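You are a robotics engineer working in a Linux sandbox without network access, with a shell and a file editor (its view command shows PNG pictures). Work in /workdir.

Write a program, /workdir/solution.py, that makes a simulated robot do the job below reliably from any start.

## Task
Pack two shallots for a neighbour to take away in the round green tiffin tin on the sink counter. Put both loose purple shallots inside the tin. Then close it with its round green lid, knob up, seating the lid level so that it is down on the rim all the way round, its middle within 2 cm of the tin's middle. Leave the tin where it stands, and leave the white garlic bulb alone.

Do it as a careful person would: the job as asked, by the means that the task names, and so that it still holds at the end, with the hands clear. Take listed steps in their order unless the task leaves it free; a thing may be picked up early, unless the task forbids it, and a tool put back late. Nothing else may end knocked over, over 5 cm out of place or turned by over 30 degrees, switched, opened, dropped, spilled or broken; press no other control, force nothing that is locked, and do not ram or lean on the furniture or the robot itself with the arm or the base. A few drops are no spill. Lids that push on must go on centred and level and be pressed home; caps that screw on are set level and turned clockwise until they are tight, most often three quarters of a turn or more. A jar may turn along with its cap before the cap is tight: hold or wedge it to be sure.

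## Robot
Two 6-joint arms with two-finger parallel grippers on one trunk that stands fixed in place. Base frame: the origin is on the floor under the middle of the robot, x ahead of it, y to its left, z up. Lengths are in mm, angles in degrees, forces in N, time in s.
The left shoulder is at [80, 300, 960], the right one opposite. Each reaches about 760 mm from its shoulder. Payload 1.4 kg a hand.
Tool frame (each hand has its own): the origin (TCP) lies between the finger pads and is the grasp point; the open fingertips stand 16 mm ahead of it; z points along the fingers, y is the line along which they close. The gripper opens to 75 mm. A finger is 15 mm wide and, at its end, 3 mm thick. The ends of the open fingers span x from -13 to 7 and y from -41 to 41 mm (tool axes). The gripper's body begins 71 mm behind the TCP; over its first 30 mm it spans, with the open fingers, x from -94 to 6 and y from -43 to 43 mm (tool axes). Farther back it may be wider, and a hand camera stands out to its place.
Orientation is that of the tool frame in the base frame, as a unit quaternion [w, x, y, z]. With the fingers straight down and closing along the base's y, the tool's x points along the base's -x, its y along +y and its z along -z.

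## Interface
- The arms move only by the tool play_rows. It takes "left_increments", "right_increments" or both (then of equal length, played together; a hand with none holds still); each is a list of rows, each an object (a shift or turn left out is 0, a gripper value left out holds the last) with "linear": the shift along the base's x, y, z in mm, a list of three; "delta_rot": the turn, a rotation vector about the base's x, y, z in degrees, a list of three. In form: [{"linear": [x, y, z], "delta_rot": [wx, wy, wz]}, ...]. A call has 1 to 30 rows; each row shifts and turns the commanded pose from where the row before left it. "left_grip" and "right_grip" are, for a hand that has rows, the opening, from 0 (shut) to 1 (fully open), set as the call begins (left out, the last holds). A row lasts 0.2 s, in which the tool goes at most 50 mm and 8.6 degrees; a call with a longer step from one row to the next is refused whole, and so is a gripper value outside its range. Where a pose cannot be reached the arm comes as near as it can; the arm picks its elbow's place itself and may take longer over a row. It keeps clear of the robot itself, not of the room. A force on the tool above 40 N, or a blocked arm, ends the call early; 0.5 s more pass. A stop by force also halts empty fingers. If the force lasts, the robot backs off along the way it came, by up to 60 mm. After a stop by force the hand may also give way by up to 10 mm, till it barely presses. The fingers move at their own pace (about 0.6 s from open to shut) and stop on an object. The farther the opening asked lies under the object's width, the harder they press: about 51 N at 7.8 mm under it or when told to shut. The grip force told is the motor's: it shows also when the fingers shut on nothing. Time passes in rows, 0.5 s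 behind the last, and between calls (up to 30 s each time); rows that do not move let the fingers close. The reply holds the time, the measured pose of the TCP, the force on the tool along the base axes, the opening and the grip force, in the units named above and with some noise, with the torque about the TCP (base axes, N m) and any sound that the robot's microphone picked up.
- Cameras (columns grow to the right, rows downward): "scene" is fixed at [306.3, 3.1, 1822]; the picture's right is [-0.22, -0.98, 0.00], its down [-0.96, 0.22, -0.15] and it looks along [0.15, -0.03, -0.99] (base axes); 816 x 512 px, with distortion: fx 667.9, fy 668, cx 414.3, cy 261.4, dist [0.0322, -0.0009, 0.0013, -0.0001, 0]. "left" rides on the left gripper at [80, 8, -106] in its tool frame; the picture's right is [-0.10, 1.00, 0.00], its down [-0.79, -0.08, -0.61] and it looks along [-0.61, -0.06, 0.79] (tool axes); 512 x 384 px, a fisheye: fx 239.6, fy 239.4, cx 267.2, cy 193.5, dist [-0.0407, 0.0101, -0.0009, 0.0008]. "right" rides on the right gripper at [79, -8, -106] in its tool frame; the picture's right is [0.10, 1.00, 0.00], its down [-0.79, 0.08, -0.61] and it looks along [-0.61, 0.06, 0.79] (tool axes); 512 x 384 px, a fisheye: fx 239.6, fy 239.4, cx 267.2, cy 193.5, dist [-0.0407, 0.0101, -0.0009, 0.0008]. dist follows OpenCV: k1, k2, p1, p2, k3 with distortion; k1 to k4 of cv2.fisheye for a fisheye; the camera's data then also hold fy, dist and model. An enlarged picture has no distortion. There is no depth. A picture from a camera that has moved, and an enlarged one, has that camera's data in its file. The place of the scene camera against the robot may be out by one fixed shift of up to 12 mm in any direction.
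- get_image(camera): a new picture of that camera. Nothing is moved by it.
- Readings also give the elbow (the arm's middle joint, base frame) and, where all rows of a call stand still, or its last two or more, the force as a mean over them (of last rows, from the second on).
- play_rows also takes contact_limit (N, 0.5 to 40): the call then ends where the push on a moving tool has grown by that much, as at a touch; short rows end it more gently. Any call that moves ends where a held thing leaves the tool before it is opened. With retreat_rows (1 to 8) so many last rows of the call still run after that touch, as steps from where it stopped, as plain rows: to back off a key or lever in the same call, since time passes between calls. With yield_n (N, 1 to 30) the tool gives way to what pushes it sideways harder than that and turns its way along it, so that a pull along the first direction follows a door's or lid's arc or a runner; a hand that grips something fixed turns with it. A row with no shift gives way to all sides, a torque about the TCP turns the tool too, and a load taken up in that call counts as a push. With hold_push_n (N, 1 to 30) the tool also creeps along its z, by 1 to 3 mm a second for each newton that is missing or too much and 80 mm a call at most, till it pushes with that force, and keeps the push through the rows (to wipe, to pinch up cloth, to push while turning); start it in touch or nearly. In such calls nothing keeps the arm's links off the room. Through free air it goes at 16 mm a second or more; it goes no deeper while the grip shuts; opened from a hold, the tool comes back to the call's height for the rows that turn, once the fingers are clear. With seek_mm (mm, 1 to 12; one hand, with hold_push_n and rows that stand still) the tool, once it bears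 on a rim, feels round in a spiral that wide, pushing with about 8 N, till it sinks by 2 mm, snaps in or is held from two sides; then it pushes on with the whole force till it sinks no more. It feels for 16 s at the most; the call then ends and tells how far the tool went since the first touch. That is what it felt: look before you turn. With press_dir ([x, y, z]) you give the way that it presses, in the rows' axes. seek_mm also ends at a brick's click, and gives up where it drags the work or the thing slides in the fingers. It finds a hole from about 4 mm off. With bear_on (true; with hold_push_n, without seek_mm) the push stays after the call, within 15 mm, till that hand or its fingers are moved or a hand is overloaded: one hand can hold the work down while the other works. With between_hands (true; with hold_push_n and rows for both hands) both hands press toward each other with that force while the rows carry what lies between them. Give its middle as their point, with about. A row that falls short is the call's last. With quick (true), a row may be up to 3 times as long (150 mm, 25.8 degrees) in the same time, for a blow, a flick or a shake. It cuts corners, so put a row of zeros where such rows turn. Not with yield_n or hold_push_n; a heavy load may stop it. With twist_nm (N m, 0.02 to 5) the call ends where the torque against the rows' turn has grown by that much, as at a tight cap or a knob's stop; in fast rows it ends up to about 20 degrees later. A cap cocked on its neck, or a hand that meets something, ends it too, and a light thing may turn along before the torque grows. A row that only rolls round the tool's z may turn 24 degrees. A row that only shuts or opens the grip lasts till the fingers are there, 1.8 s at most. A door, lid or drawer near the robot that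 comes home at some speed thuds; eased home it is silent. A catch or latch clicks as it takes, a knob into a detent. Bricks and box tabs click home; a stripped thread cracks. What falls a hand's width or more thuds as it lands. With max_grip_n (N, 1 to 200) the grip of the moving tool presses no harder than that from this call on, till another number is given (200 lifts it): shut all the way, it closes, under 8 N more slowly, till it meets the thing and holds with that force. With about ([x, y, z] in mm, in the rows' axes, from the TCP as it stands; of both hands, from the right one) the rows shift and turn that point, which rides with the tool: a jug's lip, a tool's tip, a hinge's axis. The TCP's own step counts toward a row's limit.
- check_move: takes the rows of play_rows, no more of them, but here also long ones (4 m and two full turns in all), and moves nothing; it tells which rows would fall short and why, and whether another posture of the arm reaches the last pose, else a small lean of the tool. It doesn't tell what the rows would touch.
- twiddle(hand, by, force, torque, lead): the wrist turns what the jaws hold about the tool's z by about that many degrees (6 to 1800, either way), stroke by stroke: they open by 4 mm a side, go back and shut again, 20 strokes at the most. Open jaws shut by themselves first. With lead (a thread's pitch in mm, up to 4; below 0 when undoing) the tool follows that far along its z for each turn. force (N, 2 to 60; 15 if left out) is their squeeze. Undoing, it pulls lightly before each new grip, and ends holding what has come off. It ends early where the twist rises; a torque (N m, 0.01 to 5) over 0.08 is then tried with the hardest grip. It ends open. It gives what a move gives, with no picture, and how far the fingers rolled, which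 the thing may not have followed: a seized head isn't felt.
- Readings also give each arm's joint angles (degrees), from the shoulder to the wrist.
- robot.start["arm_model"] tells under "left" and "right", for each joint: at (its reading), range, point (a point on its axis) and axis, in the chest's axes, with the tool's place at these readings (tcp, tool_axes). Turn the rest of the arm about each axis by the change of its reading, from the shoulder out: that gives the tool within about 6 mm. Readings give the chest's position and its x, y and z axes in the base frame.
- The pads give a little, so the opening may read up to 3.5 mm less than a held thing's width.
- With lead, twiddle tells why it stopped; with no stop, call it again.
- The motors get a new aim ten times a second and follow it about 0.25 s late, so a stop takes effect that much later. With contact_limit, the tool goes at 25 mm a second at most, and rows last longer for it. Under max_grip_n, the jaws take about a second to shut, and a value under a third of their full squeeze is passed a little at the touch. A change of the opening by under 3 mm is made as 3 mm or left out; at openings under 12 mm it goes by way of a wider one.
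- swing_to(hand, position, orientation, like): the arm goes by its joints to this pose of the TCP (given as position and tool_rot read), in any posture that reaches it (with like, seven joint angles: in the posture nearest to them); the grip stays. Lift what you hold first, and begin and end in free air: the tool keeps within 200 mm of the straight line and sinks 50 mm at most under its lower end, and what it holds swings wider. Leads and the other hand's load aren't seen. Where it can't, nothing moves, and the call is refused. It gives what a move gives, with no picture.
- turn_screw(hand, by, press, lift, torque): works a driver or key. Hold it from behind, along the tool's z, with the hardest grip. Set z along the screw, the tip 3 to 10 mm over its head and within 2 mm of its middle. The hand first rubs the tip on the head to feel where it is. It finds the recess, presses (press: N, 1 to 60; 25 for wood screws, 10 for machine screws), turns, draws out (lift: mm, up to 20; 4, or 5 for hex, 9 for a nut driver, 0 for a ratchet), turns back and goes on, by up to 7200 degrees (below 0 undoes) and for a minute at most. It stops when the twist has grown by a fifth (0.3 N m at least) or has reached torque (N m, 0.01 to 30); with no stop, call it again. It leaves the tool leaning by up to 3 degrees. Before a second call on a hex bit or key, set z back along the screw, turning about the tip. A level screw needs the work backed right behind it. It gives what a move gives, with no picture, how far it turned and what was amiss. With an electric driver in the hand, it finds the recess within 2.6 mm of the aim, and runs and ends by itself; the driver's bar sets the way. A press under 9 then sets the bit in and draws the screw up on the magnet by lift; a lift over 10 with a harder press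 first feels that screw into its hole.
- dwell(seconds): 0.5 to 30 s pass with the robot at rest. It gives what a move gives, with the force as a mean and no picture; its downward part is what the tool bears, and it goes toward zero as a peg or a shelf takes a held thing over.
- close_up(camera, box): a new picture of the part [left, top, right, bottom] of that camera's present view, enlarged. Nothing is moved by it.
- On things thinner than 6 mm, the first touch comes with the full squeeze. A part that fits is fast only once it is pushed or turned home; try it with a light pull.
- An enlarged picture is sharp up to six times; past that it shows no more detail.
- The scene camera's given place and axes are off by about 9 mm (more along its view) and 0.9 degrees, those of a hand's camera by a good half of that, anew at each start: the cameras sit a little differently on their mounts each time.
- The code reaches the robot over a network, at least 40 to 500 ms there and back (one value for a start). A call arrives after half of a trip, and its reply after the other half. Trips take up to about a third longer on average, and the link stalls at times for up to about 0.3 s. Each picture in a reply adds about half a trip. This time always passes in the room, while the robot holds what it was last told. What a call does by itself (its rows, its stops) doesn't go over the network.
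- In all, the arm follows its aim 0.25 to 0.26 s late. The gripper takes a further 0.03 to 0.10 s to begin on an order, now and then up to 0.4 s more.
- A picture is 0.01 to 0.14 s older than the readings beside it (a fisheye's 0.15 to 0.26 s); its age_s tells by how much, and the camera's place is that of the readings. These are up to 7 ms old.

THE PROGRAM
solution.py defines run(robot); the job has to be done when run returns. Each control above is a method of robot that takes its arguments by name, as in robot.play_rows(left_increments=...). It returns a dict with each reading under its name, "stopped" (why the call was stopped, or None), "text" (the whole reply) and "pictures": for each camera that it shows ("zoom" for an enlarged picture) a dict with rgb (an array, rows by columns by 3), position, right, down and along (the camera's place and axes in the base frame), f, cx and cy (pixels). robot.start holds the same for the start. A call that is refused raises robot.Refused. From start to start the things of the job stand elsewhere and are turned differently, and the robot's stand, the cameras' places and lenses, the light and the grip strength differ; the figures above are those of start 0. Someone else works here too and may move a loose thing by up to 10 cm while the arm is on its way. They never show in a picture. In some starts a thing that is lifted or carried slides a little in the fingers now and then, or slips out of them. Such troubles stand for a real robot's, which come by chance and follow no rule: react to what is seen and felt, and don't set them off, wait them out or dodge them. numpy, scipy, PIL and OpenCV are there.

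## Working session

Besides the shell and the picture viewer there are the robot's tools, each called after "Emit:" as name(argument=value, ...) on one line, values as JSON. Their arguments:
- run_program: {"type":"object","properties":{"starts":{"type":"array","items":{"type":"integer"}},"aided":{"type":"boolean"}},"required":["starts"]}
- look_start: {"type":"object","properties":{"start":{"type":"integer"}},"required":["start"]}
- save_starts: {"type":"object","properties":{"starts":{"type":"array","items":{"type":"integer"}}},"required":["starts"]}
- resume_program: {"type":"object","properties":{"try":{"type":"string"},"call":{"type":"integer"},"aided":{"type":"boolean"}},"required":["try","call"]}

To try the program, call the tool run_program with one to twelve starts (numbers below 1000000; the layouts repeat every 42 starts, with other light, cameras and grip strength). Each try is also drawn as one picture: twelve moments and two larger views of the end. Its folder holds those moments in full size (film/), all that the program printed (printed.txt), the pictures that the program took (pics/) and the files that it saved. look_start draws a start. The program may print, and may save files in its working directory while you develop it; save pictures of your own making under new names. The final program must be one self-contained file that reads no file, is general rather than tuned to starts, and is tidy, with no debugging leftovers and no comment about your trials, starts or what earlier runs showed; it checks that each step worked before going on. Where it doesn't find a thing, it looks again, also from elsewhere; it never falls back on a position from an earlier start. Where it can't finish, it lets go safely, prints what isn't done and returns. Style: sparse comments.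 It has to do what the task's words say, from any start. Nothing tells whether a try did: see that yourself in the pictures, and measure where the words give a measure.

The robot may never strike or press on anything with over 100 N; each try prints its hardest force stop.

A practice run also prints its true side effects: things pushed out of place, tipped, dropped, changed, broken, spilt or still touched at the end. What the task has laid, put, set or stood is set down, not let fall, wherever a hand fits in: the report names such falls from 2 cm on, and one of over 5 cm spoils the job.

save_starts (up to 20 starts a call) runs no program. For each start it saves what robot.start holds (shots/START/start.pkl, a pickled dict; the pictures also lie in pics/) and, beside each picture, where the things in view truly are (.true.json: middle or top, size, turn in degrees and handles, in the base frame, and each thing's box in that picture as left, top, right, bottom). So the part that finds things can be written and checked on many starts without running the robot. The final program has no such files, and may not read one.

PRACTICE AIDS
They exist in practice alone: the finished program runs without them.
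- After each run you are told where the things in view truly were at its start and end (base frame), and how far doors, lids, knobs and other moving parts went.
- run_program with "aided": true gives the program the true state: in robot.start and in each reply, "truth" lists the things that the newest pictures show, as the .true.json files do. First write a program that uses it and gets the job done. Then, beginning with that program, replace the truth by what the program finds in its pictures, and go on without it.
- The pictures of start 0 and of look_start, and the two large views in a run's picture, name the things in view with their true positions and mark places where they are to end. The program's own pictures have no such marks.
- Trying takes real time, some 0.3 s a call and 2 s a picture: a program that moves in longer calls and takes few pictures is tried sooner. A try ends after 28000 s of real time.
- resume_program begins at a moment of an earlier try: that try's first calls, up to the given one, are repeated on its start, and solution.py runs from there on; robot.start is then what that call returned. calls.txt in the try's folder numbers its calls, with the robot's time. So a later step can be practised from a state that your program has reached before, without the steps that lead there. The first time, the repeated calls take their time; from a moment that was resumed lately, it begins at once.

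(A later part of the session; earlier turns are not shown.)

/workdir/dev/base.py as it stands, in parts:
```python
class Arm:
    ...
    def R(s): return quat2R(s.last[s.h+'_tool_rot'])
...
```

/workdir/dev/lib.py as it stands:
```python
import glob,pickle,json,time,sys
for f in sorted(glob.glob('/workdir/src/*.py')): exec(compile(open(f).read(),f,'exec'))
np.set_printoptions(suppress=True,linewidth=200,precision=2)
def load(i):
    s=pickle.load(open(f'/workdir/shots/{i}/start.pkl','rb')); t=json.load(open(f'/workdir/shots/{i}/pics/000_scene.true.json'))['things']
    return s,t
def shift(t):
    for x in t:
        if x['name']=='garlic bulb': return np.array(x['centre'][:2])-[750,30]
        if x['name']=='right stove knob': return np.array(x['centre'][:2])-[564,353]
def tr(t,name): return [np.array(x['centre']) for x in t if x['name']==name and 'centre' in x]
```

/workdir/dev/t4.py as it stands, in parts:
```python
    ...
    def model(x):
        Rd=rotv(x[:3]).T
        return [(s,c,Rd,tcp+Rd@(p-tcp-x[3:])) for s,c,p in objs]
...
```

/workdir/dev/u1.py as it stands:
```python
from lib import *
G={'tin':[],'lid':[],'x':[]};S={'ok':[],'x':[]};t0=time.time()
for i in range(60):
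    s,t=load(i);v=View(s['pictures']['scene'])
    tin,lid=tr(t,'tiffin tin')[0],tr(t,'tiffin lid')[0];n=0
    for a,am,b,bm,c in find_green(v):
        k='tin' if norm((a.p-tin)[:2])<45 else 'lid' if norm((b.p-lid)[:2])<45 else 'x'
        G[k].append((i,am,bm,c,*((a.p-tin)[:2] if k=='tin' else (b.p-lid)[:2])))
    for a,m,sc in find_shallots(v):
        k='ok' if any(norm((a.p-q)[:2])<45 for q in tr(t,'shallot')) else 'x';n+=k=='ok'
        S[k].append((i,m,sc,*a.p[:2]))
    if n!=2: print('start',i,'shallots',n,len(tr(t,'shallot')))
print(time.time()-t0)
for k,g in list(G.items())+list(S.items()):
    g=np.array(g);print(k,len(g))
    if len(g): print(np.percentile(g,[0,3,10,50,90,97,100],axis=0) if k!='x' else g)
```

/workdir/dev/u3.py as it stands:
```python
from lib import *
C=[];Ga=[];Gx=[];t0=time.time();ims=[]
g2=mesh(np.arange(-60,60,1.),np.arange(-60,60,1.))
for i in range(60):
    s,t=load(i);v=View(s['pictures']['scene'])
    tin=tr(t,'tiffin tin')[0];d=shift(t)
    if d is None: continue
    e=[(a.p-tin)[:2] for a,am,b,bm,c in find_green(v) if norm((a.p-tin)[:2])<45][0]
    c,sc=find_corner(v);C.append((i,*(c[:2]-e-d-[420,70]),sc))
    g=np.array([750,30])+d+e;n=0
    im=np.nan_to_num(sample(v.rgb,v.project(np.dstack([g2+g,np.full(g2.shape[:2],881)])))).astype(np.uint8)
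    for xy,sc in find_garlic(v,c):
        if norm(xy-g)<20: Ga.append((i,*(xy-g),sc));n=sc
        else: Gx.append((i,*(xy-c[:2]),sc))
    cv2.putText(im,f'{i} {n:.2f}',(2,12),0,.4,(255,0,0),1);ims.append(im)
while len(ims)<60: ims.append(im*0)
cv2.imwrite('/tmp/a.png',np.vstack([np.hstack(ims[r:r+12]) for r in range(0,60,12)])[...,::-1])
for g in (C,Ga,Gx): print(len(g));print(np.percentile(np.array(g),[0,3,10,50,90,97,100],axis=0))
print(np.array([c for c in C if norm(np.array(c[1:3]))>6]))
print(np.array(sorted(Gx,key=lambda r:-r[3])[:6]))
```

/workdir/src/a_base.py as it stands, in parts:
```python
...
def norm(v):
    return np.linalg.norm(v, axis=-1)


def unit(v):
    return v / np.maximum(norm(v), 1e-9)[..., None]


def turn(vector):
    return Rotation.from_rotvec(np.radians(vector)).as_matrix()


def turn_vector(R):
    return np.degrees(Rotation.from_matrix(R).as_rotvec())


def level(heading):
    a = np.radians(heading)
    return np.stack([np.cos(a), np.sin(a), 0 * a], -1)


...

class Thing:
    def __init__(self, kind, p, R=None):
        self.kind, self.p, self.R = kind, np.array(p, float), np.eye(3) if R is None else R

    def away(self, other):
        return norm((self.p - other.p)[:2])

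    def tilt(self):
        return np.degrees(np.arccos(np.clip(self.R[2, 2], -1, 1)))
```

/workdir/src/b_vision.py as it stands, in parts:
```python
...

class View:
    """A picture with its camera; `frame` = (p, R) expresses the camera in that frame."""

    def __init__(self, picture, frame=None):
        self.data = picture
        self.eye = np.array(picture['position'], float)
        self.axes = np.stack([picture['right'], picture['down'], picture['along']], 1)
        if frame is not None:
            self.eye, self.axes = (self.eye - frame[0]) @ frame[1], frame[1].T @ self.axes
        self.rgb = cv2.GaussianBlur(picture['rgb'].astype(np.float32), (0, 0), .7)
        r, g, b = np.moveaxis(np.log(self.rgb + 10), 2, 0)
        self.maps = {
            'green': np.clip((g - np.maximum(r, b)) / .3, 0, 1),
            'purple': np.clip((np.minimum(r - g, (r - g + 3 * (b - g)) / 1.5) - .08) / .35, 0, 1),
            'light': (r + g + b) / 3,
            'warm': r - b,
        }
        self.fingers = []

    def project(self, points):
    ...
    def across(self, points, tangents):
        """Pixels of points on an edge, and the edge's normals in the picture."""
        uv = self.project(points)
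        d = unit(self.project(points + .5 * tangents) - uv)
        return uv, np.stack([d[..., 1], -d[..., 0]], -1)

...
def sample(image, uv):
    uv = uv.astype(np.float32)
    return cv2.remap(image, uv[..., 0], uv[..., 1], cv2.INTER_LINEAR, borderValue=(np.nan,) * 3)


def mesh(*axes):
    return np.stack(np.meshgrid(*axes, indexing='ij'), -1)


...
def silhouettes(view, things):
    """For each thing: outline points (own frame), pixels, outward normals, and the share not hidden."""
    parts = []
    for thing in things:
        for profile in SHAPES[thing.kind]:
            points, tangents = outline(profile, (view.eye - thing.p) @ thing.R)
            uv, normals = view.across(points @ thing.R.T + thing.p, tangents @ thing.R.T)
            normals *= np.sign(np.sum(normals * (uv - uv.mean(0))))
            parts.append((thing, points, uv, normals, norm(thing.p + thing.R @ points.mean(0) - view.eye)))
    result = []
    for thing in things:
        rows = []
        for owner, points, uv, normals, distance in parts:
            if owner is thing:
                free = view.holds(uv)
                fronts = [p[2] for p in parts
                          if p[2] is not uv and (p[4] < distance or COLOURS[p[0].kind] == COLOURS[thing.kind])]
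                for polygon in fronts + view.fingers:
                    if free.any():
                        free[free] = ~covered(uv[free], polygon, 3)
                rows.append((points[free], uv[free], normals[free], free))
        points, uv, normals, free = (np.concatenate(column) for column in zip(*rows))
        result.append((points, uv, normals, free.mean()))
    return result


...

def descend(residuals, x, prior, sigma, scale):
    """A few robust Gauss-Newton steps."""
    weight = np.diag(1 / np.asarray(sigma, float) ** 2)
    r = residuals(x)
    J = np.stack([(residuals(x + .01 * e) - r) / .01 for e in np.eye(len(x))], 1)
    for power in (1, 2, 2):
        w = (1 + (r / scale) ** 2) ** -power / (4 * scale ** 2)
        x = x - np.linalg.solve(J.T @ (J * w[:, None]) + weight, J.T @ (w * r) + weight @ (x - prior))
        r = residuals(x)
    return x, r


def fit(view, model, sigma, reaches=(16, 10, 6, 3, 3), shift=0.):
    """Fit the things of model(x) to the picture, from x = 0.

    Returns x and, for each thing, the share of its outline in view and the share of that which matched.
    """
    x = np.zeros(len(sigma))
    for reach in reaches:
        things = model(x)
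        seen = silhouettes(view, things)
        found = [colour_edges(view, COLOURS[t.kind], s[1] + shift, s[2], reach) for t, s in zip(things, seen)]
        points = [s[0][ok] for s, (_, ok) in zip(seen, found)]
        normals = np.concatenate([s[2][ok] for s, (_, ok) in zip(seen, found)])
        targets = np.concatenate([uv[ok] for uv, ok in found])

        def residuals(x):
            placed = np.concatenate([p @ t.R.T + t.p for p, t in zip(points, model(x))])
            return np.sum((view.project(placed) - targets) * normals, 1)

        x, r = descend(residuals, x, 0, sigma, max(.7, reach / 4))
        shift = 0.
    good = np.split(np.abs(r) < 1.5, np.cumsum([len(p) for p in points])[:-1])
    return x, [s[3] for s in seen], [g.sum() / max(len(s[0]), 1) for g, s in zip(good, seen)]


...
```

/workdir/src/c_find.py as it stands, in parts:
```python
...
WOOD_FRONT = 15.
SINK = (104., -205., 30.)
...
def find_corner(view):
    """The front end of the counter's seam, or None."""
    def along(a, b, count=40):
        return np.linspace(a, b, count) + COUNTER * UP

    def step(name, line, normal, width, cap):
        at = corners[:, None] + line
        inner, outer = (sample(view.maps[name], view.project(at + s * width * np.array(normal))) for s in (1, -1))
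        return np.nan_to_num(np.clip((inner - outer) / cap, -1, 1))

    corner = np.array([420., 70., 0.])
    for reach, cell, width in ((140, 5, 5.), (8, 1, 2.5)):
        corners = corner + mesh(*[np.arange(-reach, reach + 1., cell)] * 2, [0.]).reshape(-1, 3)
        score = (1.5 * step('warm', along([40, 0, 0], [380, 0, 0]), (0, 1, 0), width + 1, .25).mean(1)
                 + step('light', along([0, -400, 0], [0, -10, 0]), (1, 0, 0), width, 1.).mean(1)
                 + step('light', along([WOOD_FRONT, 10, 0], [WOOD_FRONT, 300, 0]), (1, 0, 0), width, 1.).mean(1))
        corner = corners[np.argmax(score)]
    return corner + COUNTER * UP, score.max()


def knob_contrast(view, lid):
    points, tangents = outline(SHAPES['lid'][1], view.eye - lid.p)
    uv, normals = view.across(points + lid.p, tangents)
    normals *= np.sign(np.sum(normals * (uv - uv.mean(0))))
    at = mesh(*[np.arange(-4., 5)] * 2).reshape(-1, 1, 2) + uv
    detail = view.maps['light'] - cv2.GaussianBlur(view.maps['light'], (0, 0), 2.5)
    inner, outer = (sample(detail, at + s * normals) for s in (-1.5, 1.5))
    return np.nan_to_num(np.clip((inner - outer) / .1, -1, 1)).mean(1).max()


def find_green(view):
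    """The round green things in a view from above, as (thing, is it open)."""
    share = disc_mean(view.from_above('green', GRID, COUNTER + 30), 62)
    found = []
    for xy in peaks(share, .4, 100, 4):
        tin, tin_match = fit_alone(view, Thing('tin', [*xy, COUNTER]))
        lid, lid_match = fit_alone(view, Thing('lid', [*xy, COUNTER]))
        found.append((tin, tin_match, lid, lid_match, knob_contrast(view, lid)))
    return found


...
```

View /tmp/a.png

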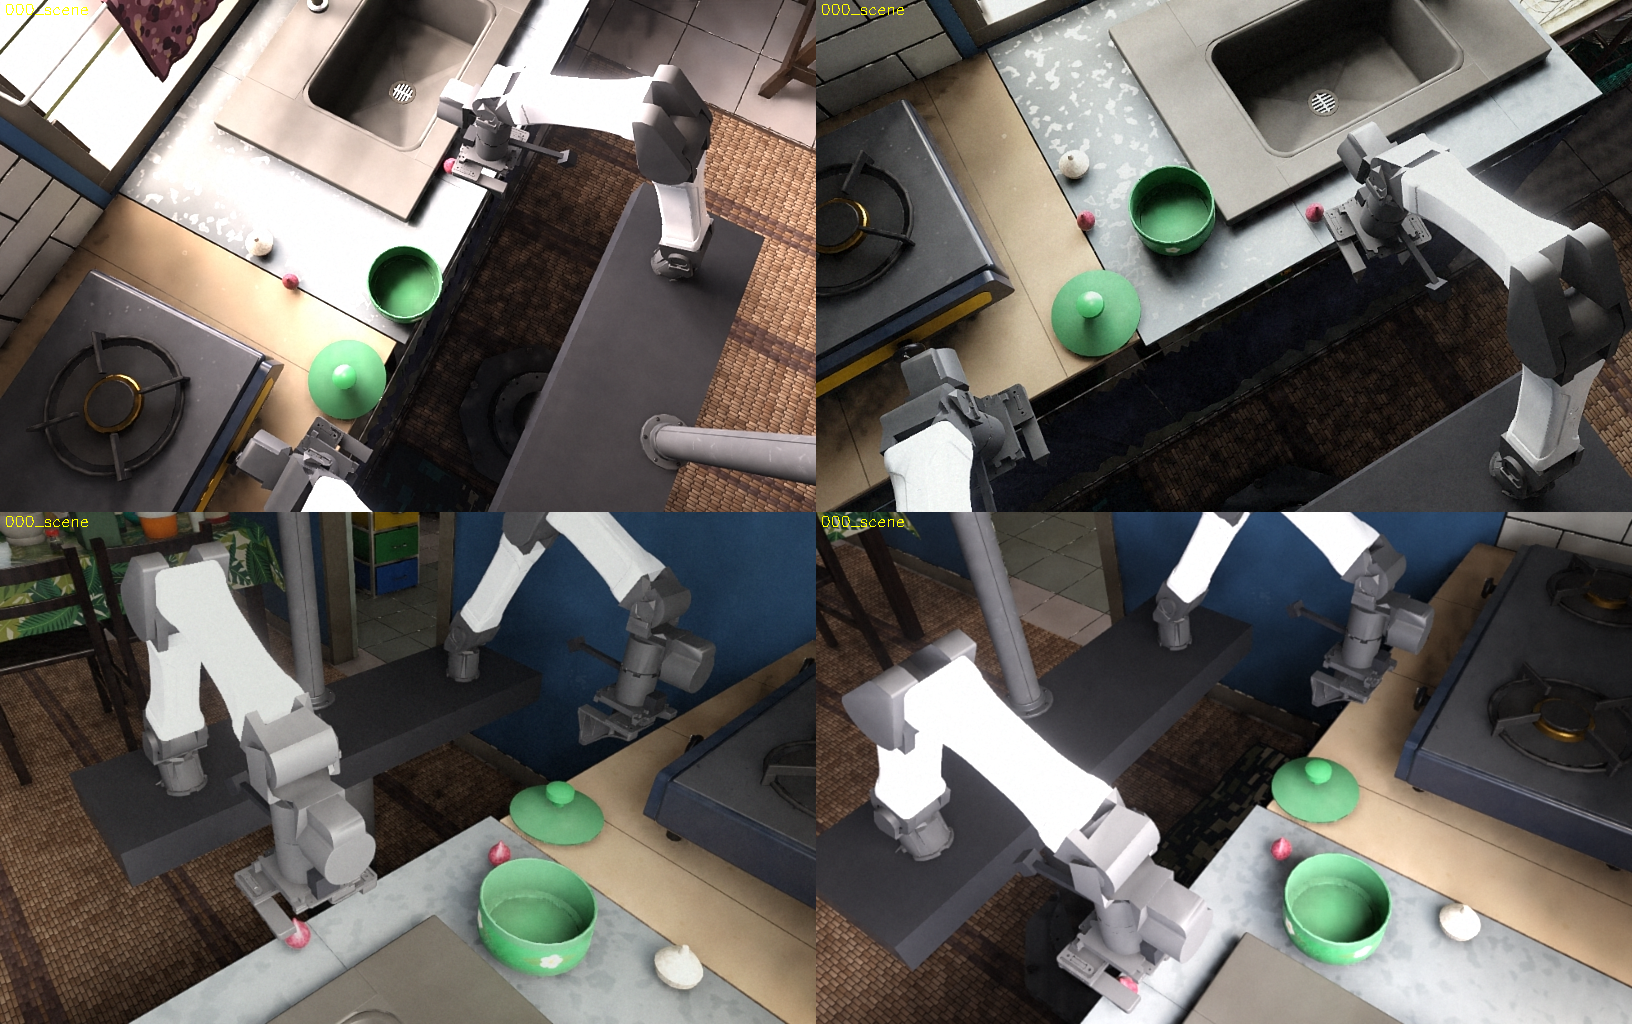

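```bash
cd /workdir/src; python3 - <<'E'
s=open('c_find.py').read()
a=s.index("    corner = np.array([420., 70., 0.])"); b=s.index("def knob_contrast")
s=s[:a]+'''    front = np.vstack([along([0, -400, 0], [0, -10, 0]), along([WOOD_FRONT, 10, 0], [WOOD_FRONT, 300, 0])])
    seam = along([40, 0, 0], [380, 0, 0])
    corner = np.array([450., 50., 0.])
    for reach, cell, width in ((175, 5, 5.), (8, 1, 2.5)):
        corners = corner + mesh(*[np.arange(-reach, reach + 1., cell)] * 2, [0.]).reshape(-1, 3)
        score = sum(step('warm', seam, (0, 1, 0), w + 1, .25) + step('light', front, (1, 0, 0), w, 1.)
                    for w in (width, 30)) / 4
        corner = corners[np.argmax(score)]
    return corner + COUNTER * UP, score.max()


'''+s[b:]
s=s.replace("np.clip((inner - outer) / cap, -1, 1))\n","np.clip((inner - outer) / cap, -1, 1)).mean(1)\n")
s=s.replace("knob_contrast(view, lid)))","knob_contrast(view, lid), np.nanstd(sample(view.maps['light'], view.project(tin.p + 60*UP + np.arange(15, 50., 5)[:, None, None] * level(np.arange(0, 360, 15.)))))))")
open('c_find.py','w').write(s)
E
cd ../dev; sed -i 's/for a,am,b,bm,c in/for a,am,b,bm,c,sp in/' u1.py u3.py; python3 u3.py | head -8; cat > u4.py <<'E'
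from lib import *
G={'tin':[],'lid':[],'x':[]}
for i in range(60):
    s,t=load(i);v=View(s['pictures']['scene'])
    tin,lid=tr(t,'tiffin tin')[0],tr(t,'tiffin lid')[0]
    for a,am,b,bm,c,sp in find_green(v):
        k='tin' if norm((a.p-tin)[:2])<45 else 'lid' if norm((b.p-lid)[:2])<45 else 'x'
        G[k].append((i,am,bm,c,sp,c+.3*(bm-am)-.6*min(sp,.6)))
for k in('tin','lid'): print(np.percentile(G[k],[0,3,10,50,90,97,100],axis=0))
d=np.array(G['lid'])-G['tin'];print(np.sort(d[:,5])[:8],np.sort(d[:,3])[:8])
E
python3 u4.py
```

```text
59
[[  0.   -19.55  -7.5    0.53]
 [  1.74  -7.68  -6.45   0.6 ]
 [  5.8    0.59  -5.18   0.63]
 [ 29.     4.32  -2.83   0.73]
 [ 53.2    6.78  -0.42   0.79]
 [ 57.26   7.87   0.66   0.85]
 [ 59.     9.01   2.39   0.89]]
[[ 0.    0.48  0.12  0.02  0.17 -0.43]
 [ 1.77  0.56  0.25  0.02  0.37 -0.41]
 [ 5.9   0.65  0.37  0.05  0.5  -0.34]
 [29.5   0.83  0.47  0.21  0.79 -0.25]
 [53.1   0.91  0.59  0.3   0.84 -0.17]
 [57.23  0.97  0.65  0.33  0.84 -0.09]
 [59.    0.98  0.68  0.42  0.87 -0.02]]
[[ 0.    0.33  0.34  0.35  0.25  0.12]
 [ 1.77  0.39  0.37  0.36  0.29  0.13]
 [ 5.9   0.45  0.46  0.41  0.31  0.16]
 [29.5   0.63  0.62  0.55  0.36  0.31]
 [53.1   0.9   0.67  0.76  0.41  0.55]
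 [57.23  0.97  0.68  0.83  0.44  0.63]
 [59.    0.99  0.68  0.88  0.66  0.69]]
[0.18 0.23 0.3  0.31 0.33 0.34 0.38 0.38] [0.05 0.07 0.08 0.08 0.09 0.1  0.14 0.15]
```

```bash
cd /workdir/src; python3 - <<'E'
s=open('c_find.py').read()
a=s.index("    corner = np.array([450., 50., 0.])"); b=s.index("def knob_contrast")
s=s[:a]+'''    sink = along([SINK[0], SINK[1] - 250, SINK[2]], [SINK[0], SINK[1] - 5, SINK[2]])
    corner = np.array([450., 50., 0.])
    for reach, cell, width in ((175, 5, 5.), (24, 1.5, 2.5)):
        corners = corner + mesh(*[np.arange(-reach, reach + 1., cell)] * 2, [0.]).reshape(-1, 3)
        score = step('light', sink, (1, 0, 0), width, .5)
        for w in (width, 30):
            score += step('warm', seam, (0, 1, 0), w + 1, .25) + step('light', front, (1, 0, 0), w, 1.)
        corner = corners[np.argmax(score)]
    return corner + COUNTER * UP, score.max() / 5


'''+s[b:]
open('c_find.py','w').write(s)
E
cd ../dev; for v in 104 108 112; do sed -i "s/^SINK = ([0-9]*\./SINK = ($v./" ../src/c_find.py; python3 u3.py | head -8; done
```

```text
59
[[ 0.   -2.75 -8.    0.56]
 [ 1.74 -1.48 -6.51  0.58]
 [ 5.8   3.01 -5.62  0.6 ]
 [29.    5.17 -2.79  0.71]
 [53.2   8.04 -0.49  0.78]
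 [57.26  9.6   1.21  0.81]
 [59.    9.81  2.39  0.84]]
59
[[ 0.   -5.3  -7.26  0.56]
 [ 1.74 -2.19 -6.32  0.59]
 [ 5.8   1.61 -5.62  0.62]
 [29.    4.3  -2.79  0.71]
 [53.2   6.89 -0.49  0.78]
 [57.26  7.77  1.13  0.8 ]
 [59.    8.13  1.71  0.86]]
59
[[ 0.   -6.85 -7.26  0.54]
 [ 1.74 -5.67 -6.32  0.58]
 [ 5.8  -4.82 -5.62  0.59]
 [29.    2.21 -2.63  0.7 ]
 [53.2   4.95 -0.42  0.76]
 [57.26  6.05  1.13  0.78]
 [59.    6.31  1.71  0.81]]
```

```bash
cd /workdir/src; python3 - <<'E'
s=open('a_base.py').read()
a=s.index("class Thing:")
s=s[:a]+'''class Retry(Exception):
    """A step did not work; the counter has to be looked over again."""


class Thing:
    """`p` is the middle of its foot; `doubt` is how well x, y, z, its two tilts and its size (%) are known."""

    def __init__(self, kind, p, R=None, size=1.):
        self.kind, self.p, self.R, self.size = kind, np.array(p, float), np.eye(3) if R is None else R, size
        self.doubt = [4, 4, 1, .1, .1, 5] if kind == 'shallot' else [4, 4, .1, .1, .1, .1]

    def place(self, points):
        return self.size * points @ self.R.T + self.p

    def changed(self, x):
        return Thing(self.kind, self.p + x[:3], self.R @ turn([x[3], x[4], 0]), 1 + x[5] / 100)

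    def change(self, x):
        new = self.changed(x)
        self.p, self.R = new.p, new.R

    def seen_from(self, p, R):
        return Thing(self.kind, (self.p - p) @ R, R.T @ self.R, self.size)

    def away(self, other):
        return norm((self.p - other.p)[:2])

    def tilt(self):
        return np.degrees(np.arccos(np.clip(self.R[2, 2], -1, 1)))


'''
open('a_base.py','w').write(s)
s=open('b_vision.py').read()
a=s.index("class View:");b=s.index("        self.rgb = cv2")
s=s[:a]+'''def camera_pose(picture):
    axes = np.stack([picture['right'], picture['down'], picture['along']], 1)
    return np.array(picture['position'], float), Rotation.from_matrix(axes).as_matrix()


class View:
    def __init__(self, picture, pose=None):
        self.data = picture
        self.eye, self.axes = pose or camera_pose(picture)
'''+s[b:]
s=s.replace("uv, normals = view.across(points @ thing.R.T + thing.p, tangents @ thing.R.T)","uv, normals = view.across(thing.place(points), tangents @ thing.R.T)")
s=s.replace("norm(thing.p + thing.R @ points.mean(0) - view.eye)","norm(thing.place(points.mean(0)) - view.eye)")
s=s.replace("[p @ t.R.T + t.p for p, t in zip(points, model(x))]","[t.place(p) for p, t in zip(points, model(x))]")
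s=s.replace("def descend(residuals, x, prior, sigma, scale):","def descend(residuals, x, sigma, scale):").replace("weight @ (x - prior))","weight @ x)").replace("descend(residuals, x, 0, sigma","descend(residuals, x, sigma")
s=s.replace('"""A few robust Gauss-Newton steps."""','"""A few robust Gauss-Newton steps, with x held near zero by sigma."""')
s+='''# Edges of one fully open finger, in the tool frame.
FINGER_EDGES = [
    [(6, 37.6, 10), (6, 41.1, -55)],
    [(6, 41.1, 14), (6, 43.9, -5), (6, 50.5, -25), (6, 58, -42), (6, 63, -56)],
    [(-8.7, 37.5, 12), (-29.5, 38.7, -10), (-46.8, 39.8, -30)],
    [(6, 45, -62.2), (6, 58, -62.2)],
]


def true_mount(pictures, mount):
    """Where a hand's camera really sits, told by the open fingers in its pictures."""
    points, tangents = [], []
    for edge, count in zip(FINGER_EDGES, (10, 4, 6, 6)):
        for side in (1, -1):
            corners = np.array(edge) * [1, side, 1]
            for a, b in zip(corners, corners[1:]):
                points += list(np.linspace(a, b, 2 * count + 1)[1::2])
                tangents += [unit(b - a)] * count
    points = np.array(points)
    view = View(pictures[0], mount)
    normals = view.across(points, np.array(tangents))[1]
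    slopes = [np.dstack(np.gradient(cv2.GaussianBlur(np.sqrt(p['rgb'].mean(2, dtype=np.float32) + 4), (0, 0), 1))[::-1])
              for p in pictures]

    def strength(uv, normals):
        return np.mean([np.sqrt(np.abs(np.nansum(sample(s, uv) * normals, -1))) for s in slopes], 0)

    def pixels(x):
        view.eye, view.axes = mount[0] + x[:3], turn(x[3:]) @ mount[1]
        return view.project(points)

    shifts = mesh(*[np.arange(-19.5, 20, 1.5)] * 3).reshape(-1, 3)
    shifts = shifts[norm(shifts) < 21]
    score = np.minimum(strength(view.project(points - shifts[:, None]), normals), .8).mean(1)
    x = np.append(shifts[np.argmax(score)], np.zeros(3))
    for reach in (4, 3, 2):
        at = pixels(x)[:, None] + normals[:, None] * np.arange(-reach, reach + .1, .25)[:, None]
        edge = strength(at, normals[:, None])
        best = edge.argmax(1)
        ok = (best > 0) & (best < at.shape[1] - 1) & (edge.max(1) > .25)
        targets = at[np.arange(len(at)), best]
        x, _ = descend(lambda x: np.sum((pixels(x) - targets) * normals, 1)[ok], x, [6] * 3 + [.8] * 3, 1.)
    return mount[0] + x[:3], turn(x[3:]) @ mount[1]


'''
open('b_vision.py','w').write(s)
E
cd ../dev; cat > u5.py <<'E'
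from lib import *
def q2R(q): return Rotation.from_quat(np.roll(q,-1)).as_matrix()
def given(s,h):
    e,a=camera_pose(s['pictures'][h]);R=q2R(s[h+'_tool_rot']);return (e-s[h+'_position'])@R,R.T@a
def show(m,t): 
    return np.r_[t[0]-m[0],turn_vector(t[1]@m[1].T), t[0]-t[1]@m[1].T@m[0]]
for st in (0,1,4,22):
    log=pickle.load(open(f'../runs/007_start{st}/log.pkl','rb'));s=log[0][1]
    for h in('left','right'):
        m=given(s,h);P=[r['pictures'][h] for n,r in log if n==h];t0=time.time()
        X=np.array([show(m,true_mount([s['pictures'][h],a,b],m)) for a,b in zip(P[::2],P[1::2])])
        print(st,h,X.mean(0),'sd',X.std(0)[[0,1,2,6,7,8]],'single',show(m,true_mount([s['pictures'][h]],m))[6:],round(time.time()-t0,1))
X=np.array([show(given(s,h),true_mount([s['pictures'][h]],given(s,h))) for s in (load(i)[0] for i in range(60)) for h in('left','right')])
print(np.percentile(X,[0,3,16,50,84,97,100],axis=0))
E
python3 u5.py
```

```text
0 left [ 1.37 -2.63  4.37  0.03  0.02 -0.01  1.41 -2.66  4.39] sd [0.03 0.08 0.16 0.09 0.05 0.12] single [ 1.26 -2.6   4.46] 0.8
0 right [ 0.89  0.31 -4.82 -0.39  0.02 -0.04  0.93  1.09 -4.86] sd [0.14 0.09 0.18 0.01 0.05 0.21] single [ 0.82  1.04 -4.65] 0.7
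1 left [-6.77 -3.36  4.67 -0.18  0.06  0.13 -6.65 -3.2   4.78] sd [0.03 0.12 0.08 0.02 0.03 0.09] single [-6.78 -3.17  4.71] 0.7
1 right [-3.03 -0.39  8.49 -0.46  0.04 -0.21 -2.93  0.76  8.47] sd [0.17 0.09 0.21 0.1  0.06 0.27] single [-3.08  0.8   8.75] 0.7
4 left [ 2.19 -0.26  4.95 -0.08 -0.01 -0.2   2.14  0.17  4.94] sd [0.11 0.17 0.1  0.07 0.07 0.1 ] single [1.92 0.05 5.19] 0.6
4 right [-0.33  0.31 -3.36 -0.46  0.03 -0.1  -0.26  1.29 -3.39] sd [0.1  0.12 0.22 0.03 0.07 0.17] single [-0.38  1.22 -3.43] 0.6
22 left [-3.67 -6.46  6.97 -0.22 -0.24 -0.21 -4.15 -5.76  6.66] sd [0.05 0.05 0.04 0.03 0.02 0.03] single [-4.13 -5.71  6.57] 0.6
22 right [ 7.51  3.53 -7.27 -0.39  0.12  0.02  7.74  4.23 -7.16] sd [0.75 0.41 2.84 0.62 0.15 2.98] single [ 8.12  4.37 -9.94] 0.6
[[ -7.84  -7.73 -11.12  -0.7   -0.38  -0.73  -8.13  -8.26 -11.58]
 [ -6.86  -5.9   -9.05  -0.55  -0.27  -0.49  -6.92  -5.34  -9.25]
 [ -3.45  -3.21  -5.15  -0.41  -0.17  -0.25  -3.58  -3.3   -5.51]
 [  0.04  -0.14   0.97  -0.13   0.01  -0.05   0.24   0.01   0.95]
 [  4.62   2.71   5.37   0.18   0.18   0.15   4.69   3.13   5.6 ]
 [  7.63   5.91  10.08   0.38   0.37   0.34   7.59   6.86  10.14]
 [  8.94   8.94  17.44   0.75   0.49   0.48   9.62  10.63  17.36]]
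```

```bash
cd /workdir/src; python3 - <<'E'
s=open('b_vision.py').read()
a=s.index("    shifts = mesh(*[np.arange(-19.5")
s=s[:a]+'''    def score(uv):
        return np.minimum(strength(uv, normals), .8).mean(1)

    def refined(pitch):
        x = np.array([0, 0, 0, 0, pitch, 0.])
        pixels(x)
        x[:3] = shifts[np.argmax(score(view.project(points - shifts[:, None])))]
        for reach in (4, 3, 2, 2):
            at = pixels(x)[:, None] + normals[:, None] * np.arange(-reach, reach + .1, .25)[:, None]
            edge = strength(at, normals[:, None])
            best = edge.argmax(1)
            ok = (best > 0) & (best < at.shape[1] - 1) & (edge.max(1) > .25)
            targets = at[np.arange(len(at)), best]
            x, _ = descend(lambda x: np.sum((pixels(x) - targets) * normals, 1)[ok], x, [7] * 3 + [1.2] * 3, 1.)
        return x

    shifts = mesh(*[np.arange(-20, 20.1, 1.6)] * 3).reshape(-1, 3)
    shifts = shifts[norm(shifts) < 21]
    x = max((refined(pitch) for pitch in (-1., 0., 1.)), key=lambda x: score(pixels(x)[None])[0])
    return mount[0] + x[:3], turn(x[3:]) @ mount[1]


'''
open('b_vision.py','w').write(s)
E
cd ../dev; python3 u5.py
```

```text
0 left [ 1.39 -2.62  4.37  0.    0.    0.    1.4  -2.63  4.38] sd [0.04 0.1  0.13 0.07 0.05 0.08] single [ 1.21 -2.6   4.47] 1.5
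0 right [ 0.84  0.06 -4.72 -0.51  0.04 -0.08  0.92  1.11 -4.75] sd [0.26 0.17 0.3  0.04 0.12 0.19] single [ 0.83  1.07 -4.58] 1.5
1 left [-6.84 -3.4   4.62 -0.21  0.11  0.13 -6.62 -3.18  4.8 ] sd [0.05 0.13 0.06 0.02 0.04 0.08] single [-6.78 -3.18  4.7 ] 1.5
1 right [-3.09 -0.67  8.63 -0.58  0.05 -0.28 -2.96  0.8   8.62] sd [0.17 0.17 0.13 0.08 0.06 0.2 ] single [-3.19  0.8   8.81] 1.5
4 left [ 2.26 -0.58  5.04 -0.11 -0.06 -0.33  2.11  0.1   4.97] sd [0.13 0.26 0.12 0.08 0.07 0.13] single [ 1.85 -0.01  5.07] 1.7
4 right [-0.36  0.07 -3.3  -0.55  0.04 -0.14 -0.26  1.29 -3.32] sd [0.13 0.1  0.28 0.02 0.09 0.22] single [-0.44  1.28 -3.24] 1.6
22 left [-3.56 -6.93  7.11 -0.29 -0.35 -0.41 -4.25 -5.82  6.67] sd [0.05 0.17 0.06 0.03 0.02 0.04] single [-4.26 -5.73  6.38] 1.4
22 right [  8.32   2.48 -10.15  -0.7    0.04  -0.33   8.44   4.23 -10.21] sd [0.09 0.21 0.15 0.07 0.08 0.13] single [ 8.11  4.41 -9.94] 1.4
[[ -7.82  -7.71 -11.13  -0.85  -0.63  -1.09  -8.14  -8.24 -11.75]
 [ -6.86  -6.06  -9.25  -0.67  -0.42  -0.64  -6.91  -5.34  -9.35]
 [ -3.42  -3.25  -5.22  -0.47  -0.24  -0.35  -3.58  -3.19  -5.62]
 [ -0.03  -0.37   1.02  -0.17  -0.02  -0.1    0.23   0.01   1.21]
 [  4.87   2.69   5.44   0.2    0.25   0.2    4.63   3.18   5.53]
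 [  7.71   5.79  10.11   0.43   0.63   0.5    7.62   6.87  10.21]
 [  8.77   8.45  17.57   0.93   0.71   0.61   9.76  10.63  17.38]]
```

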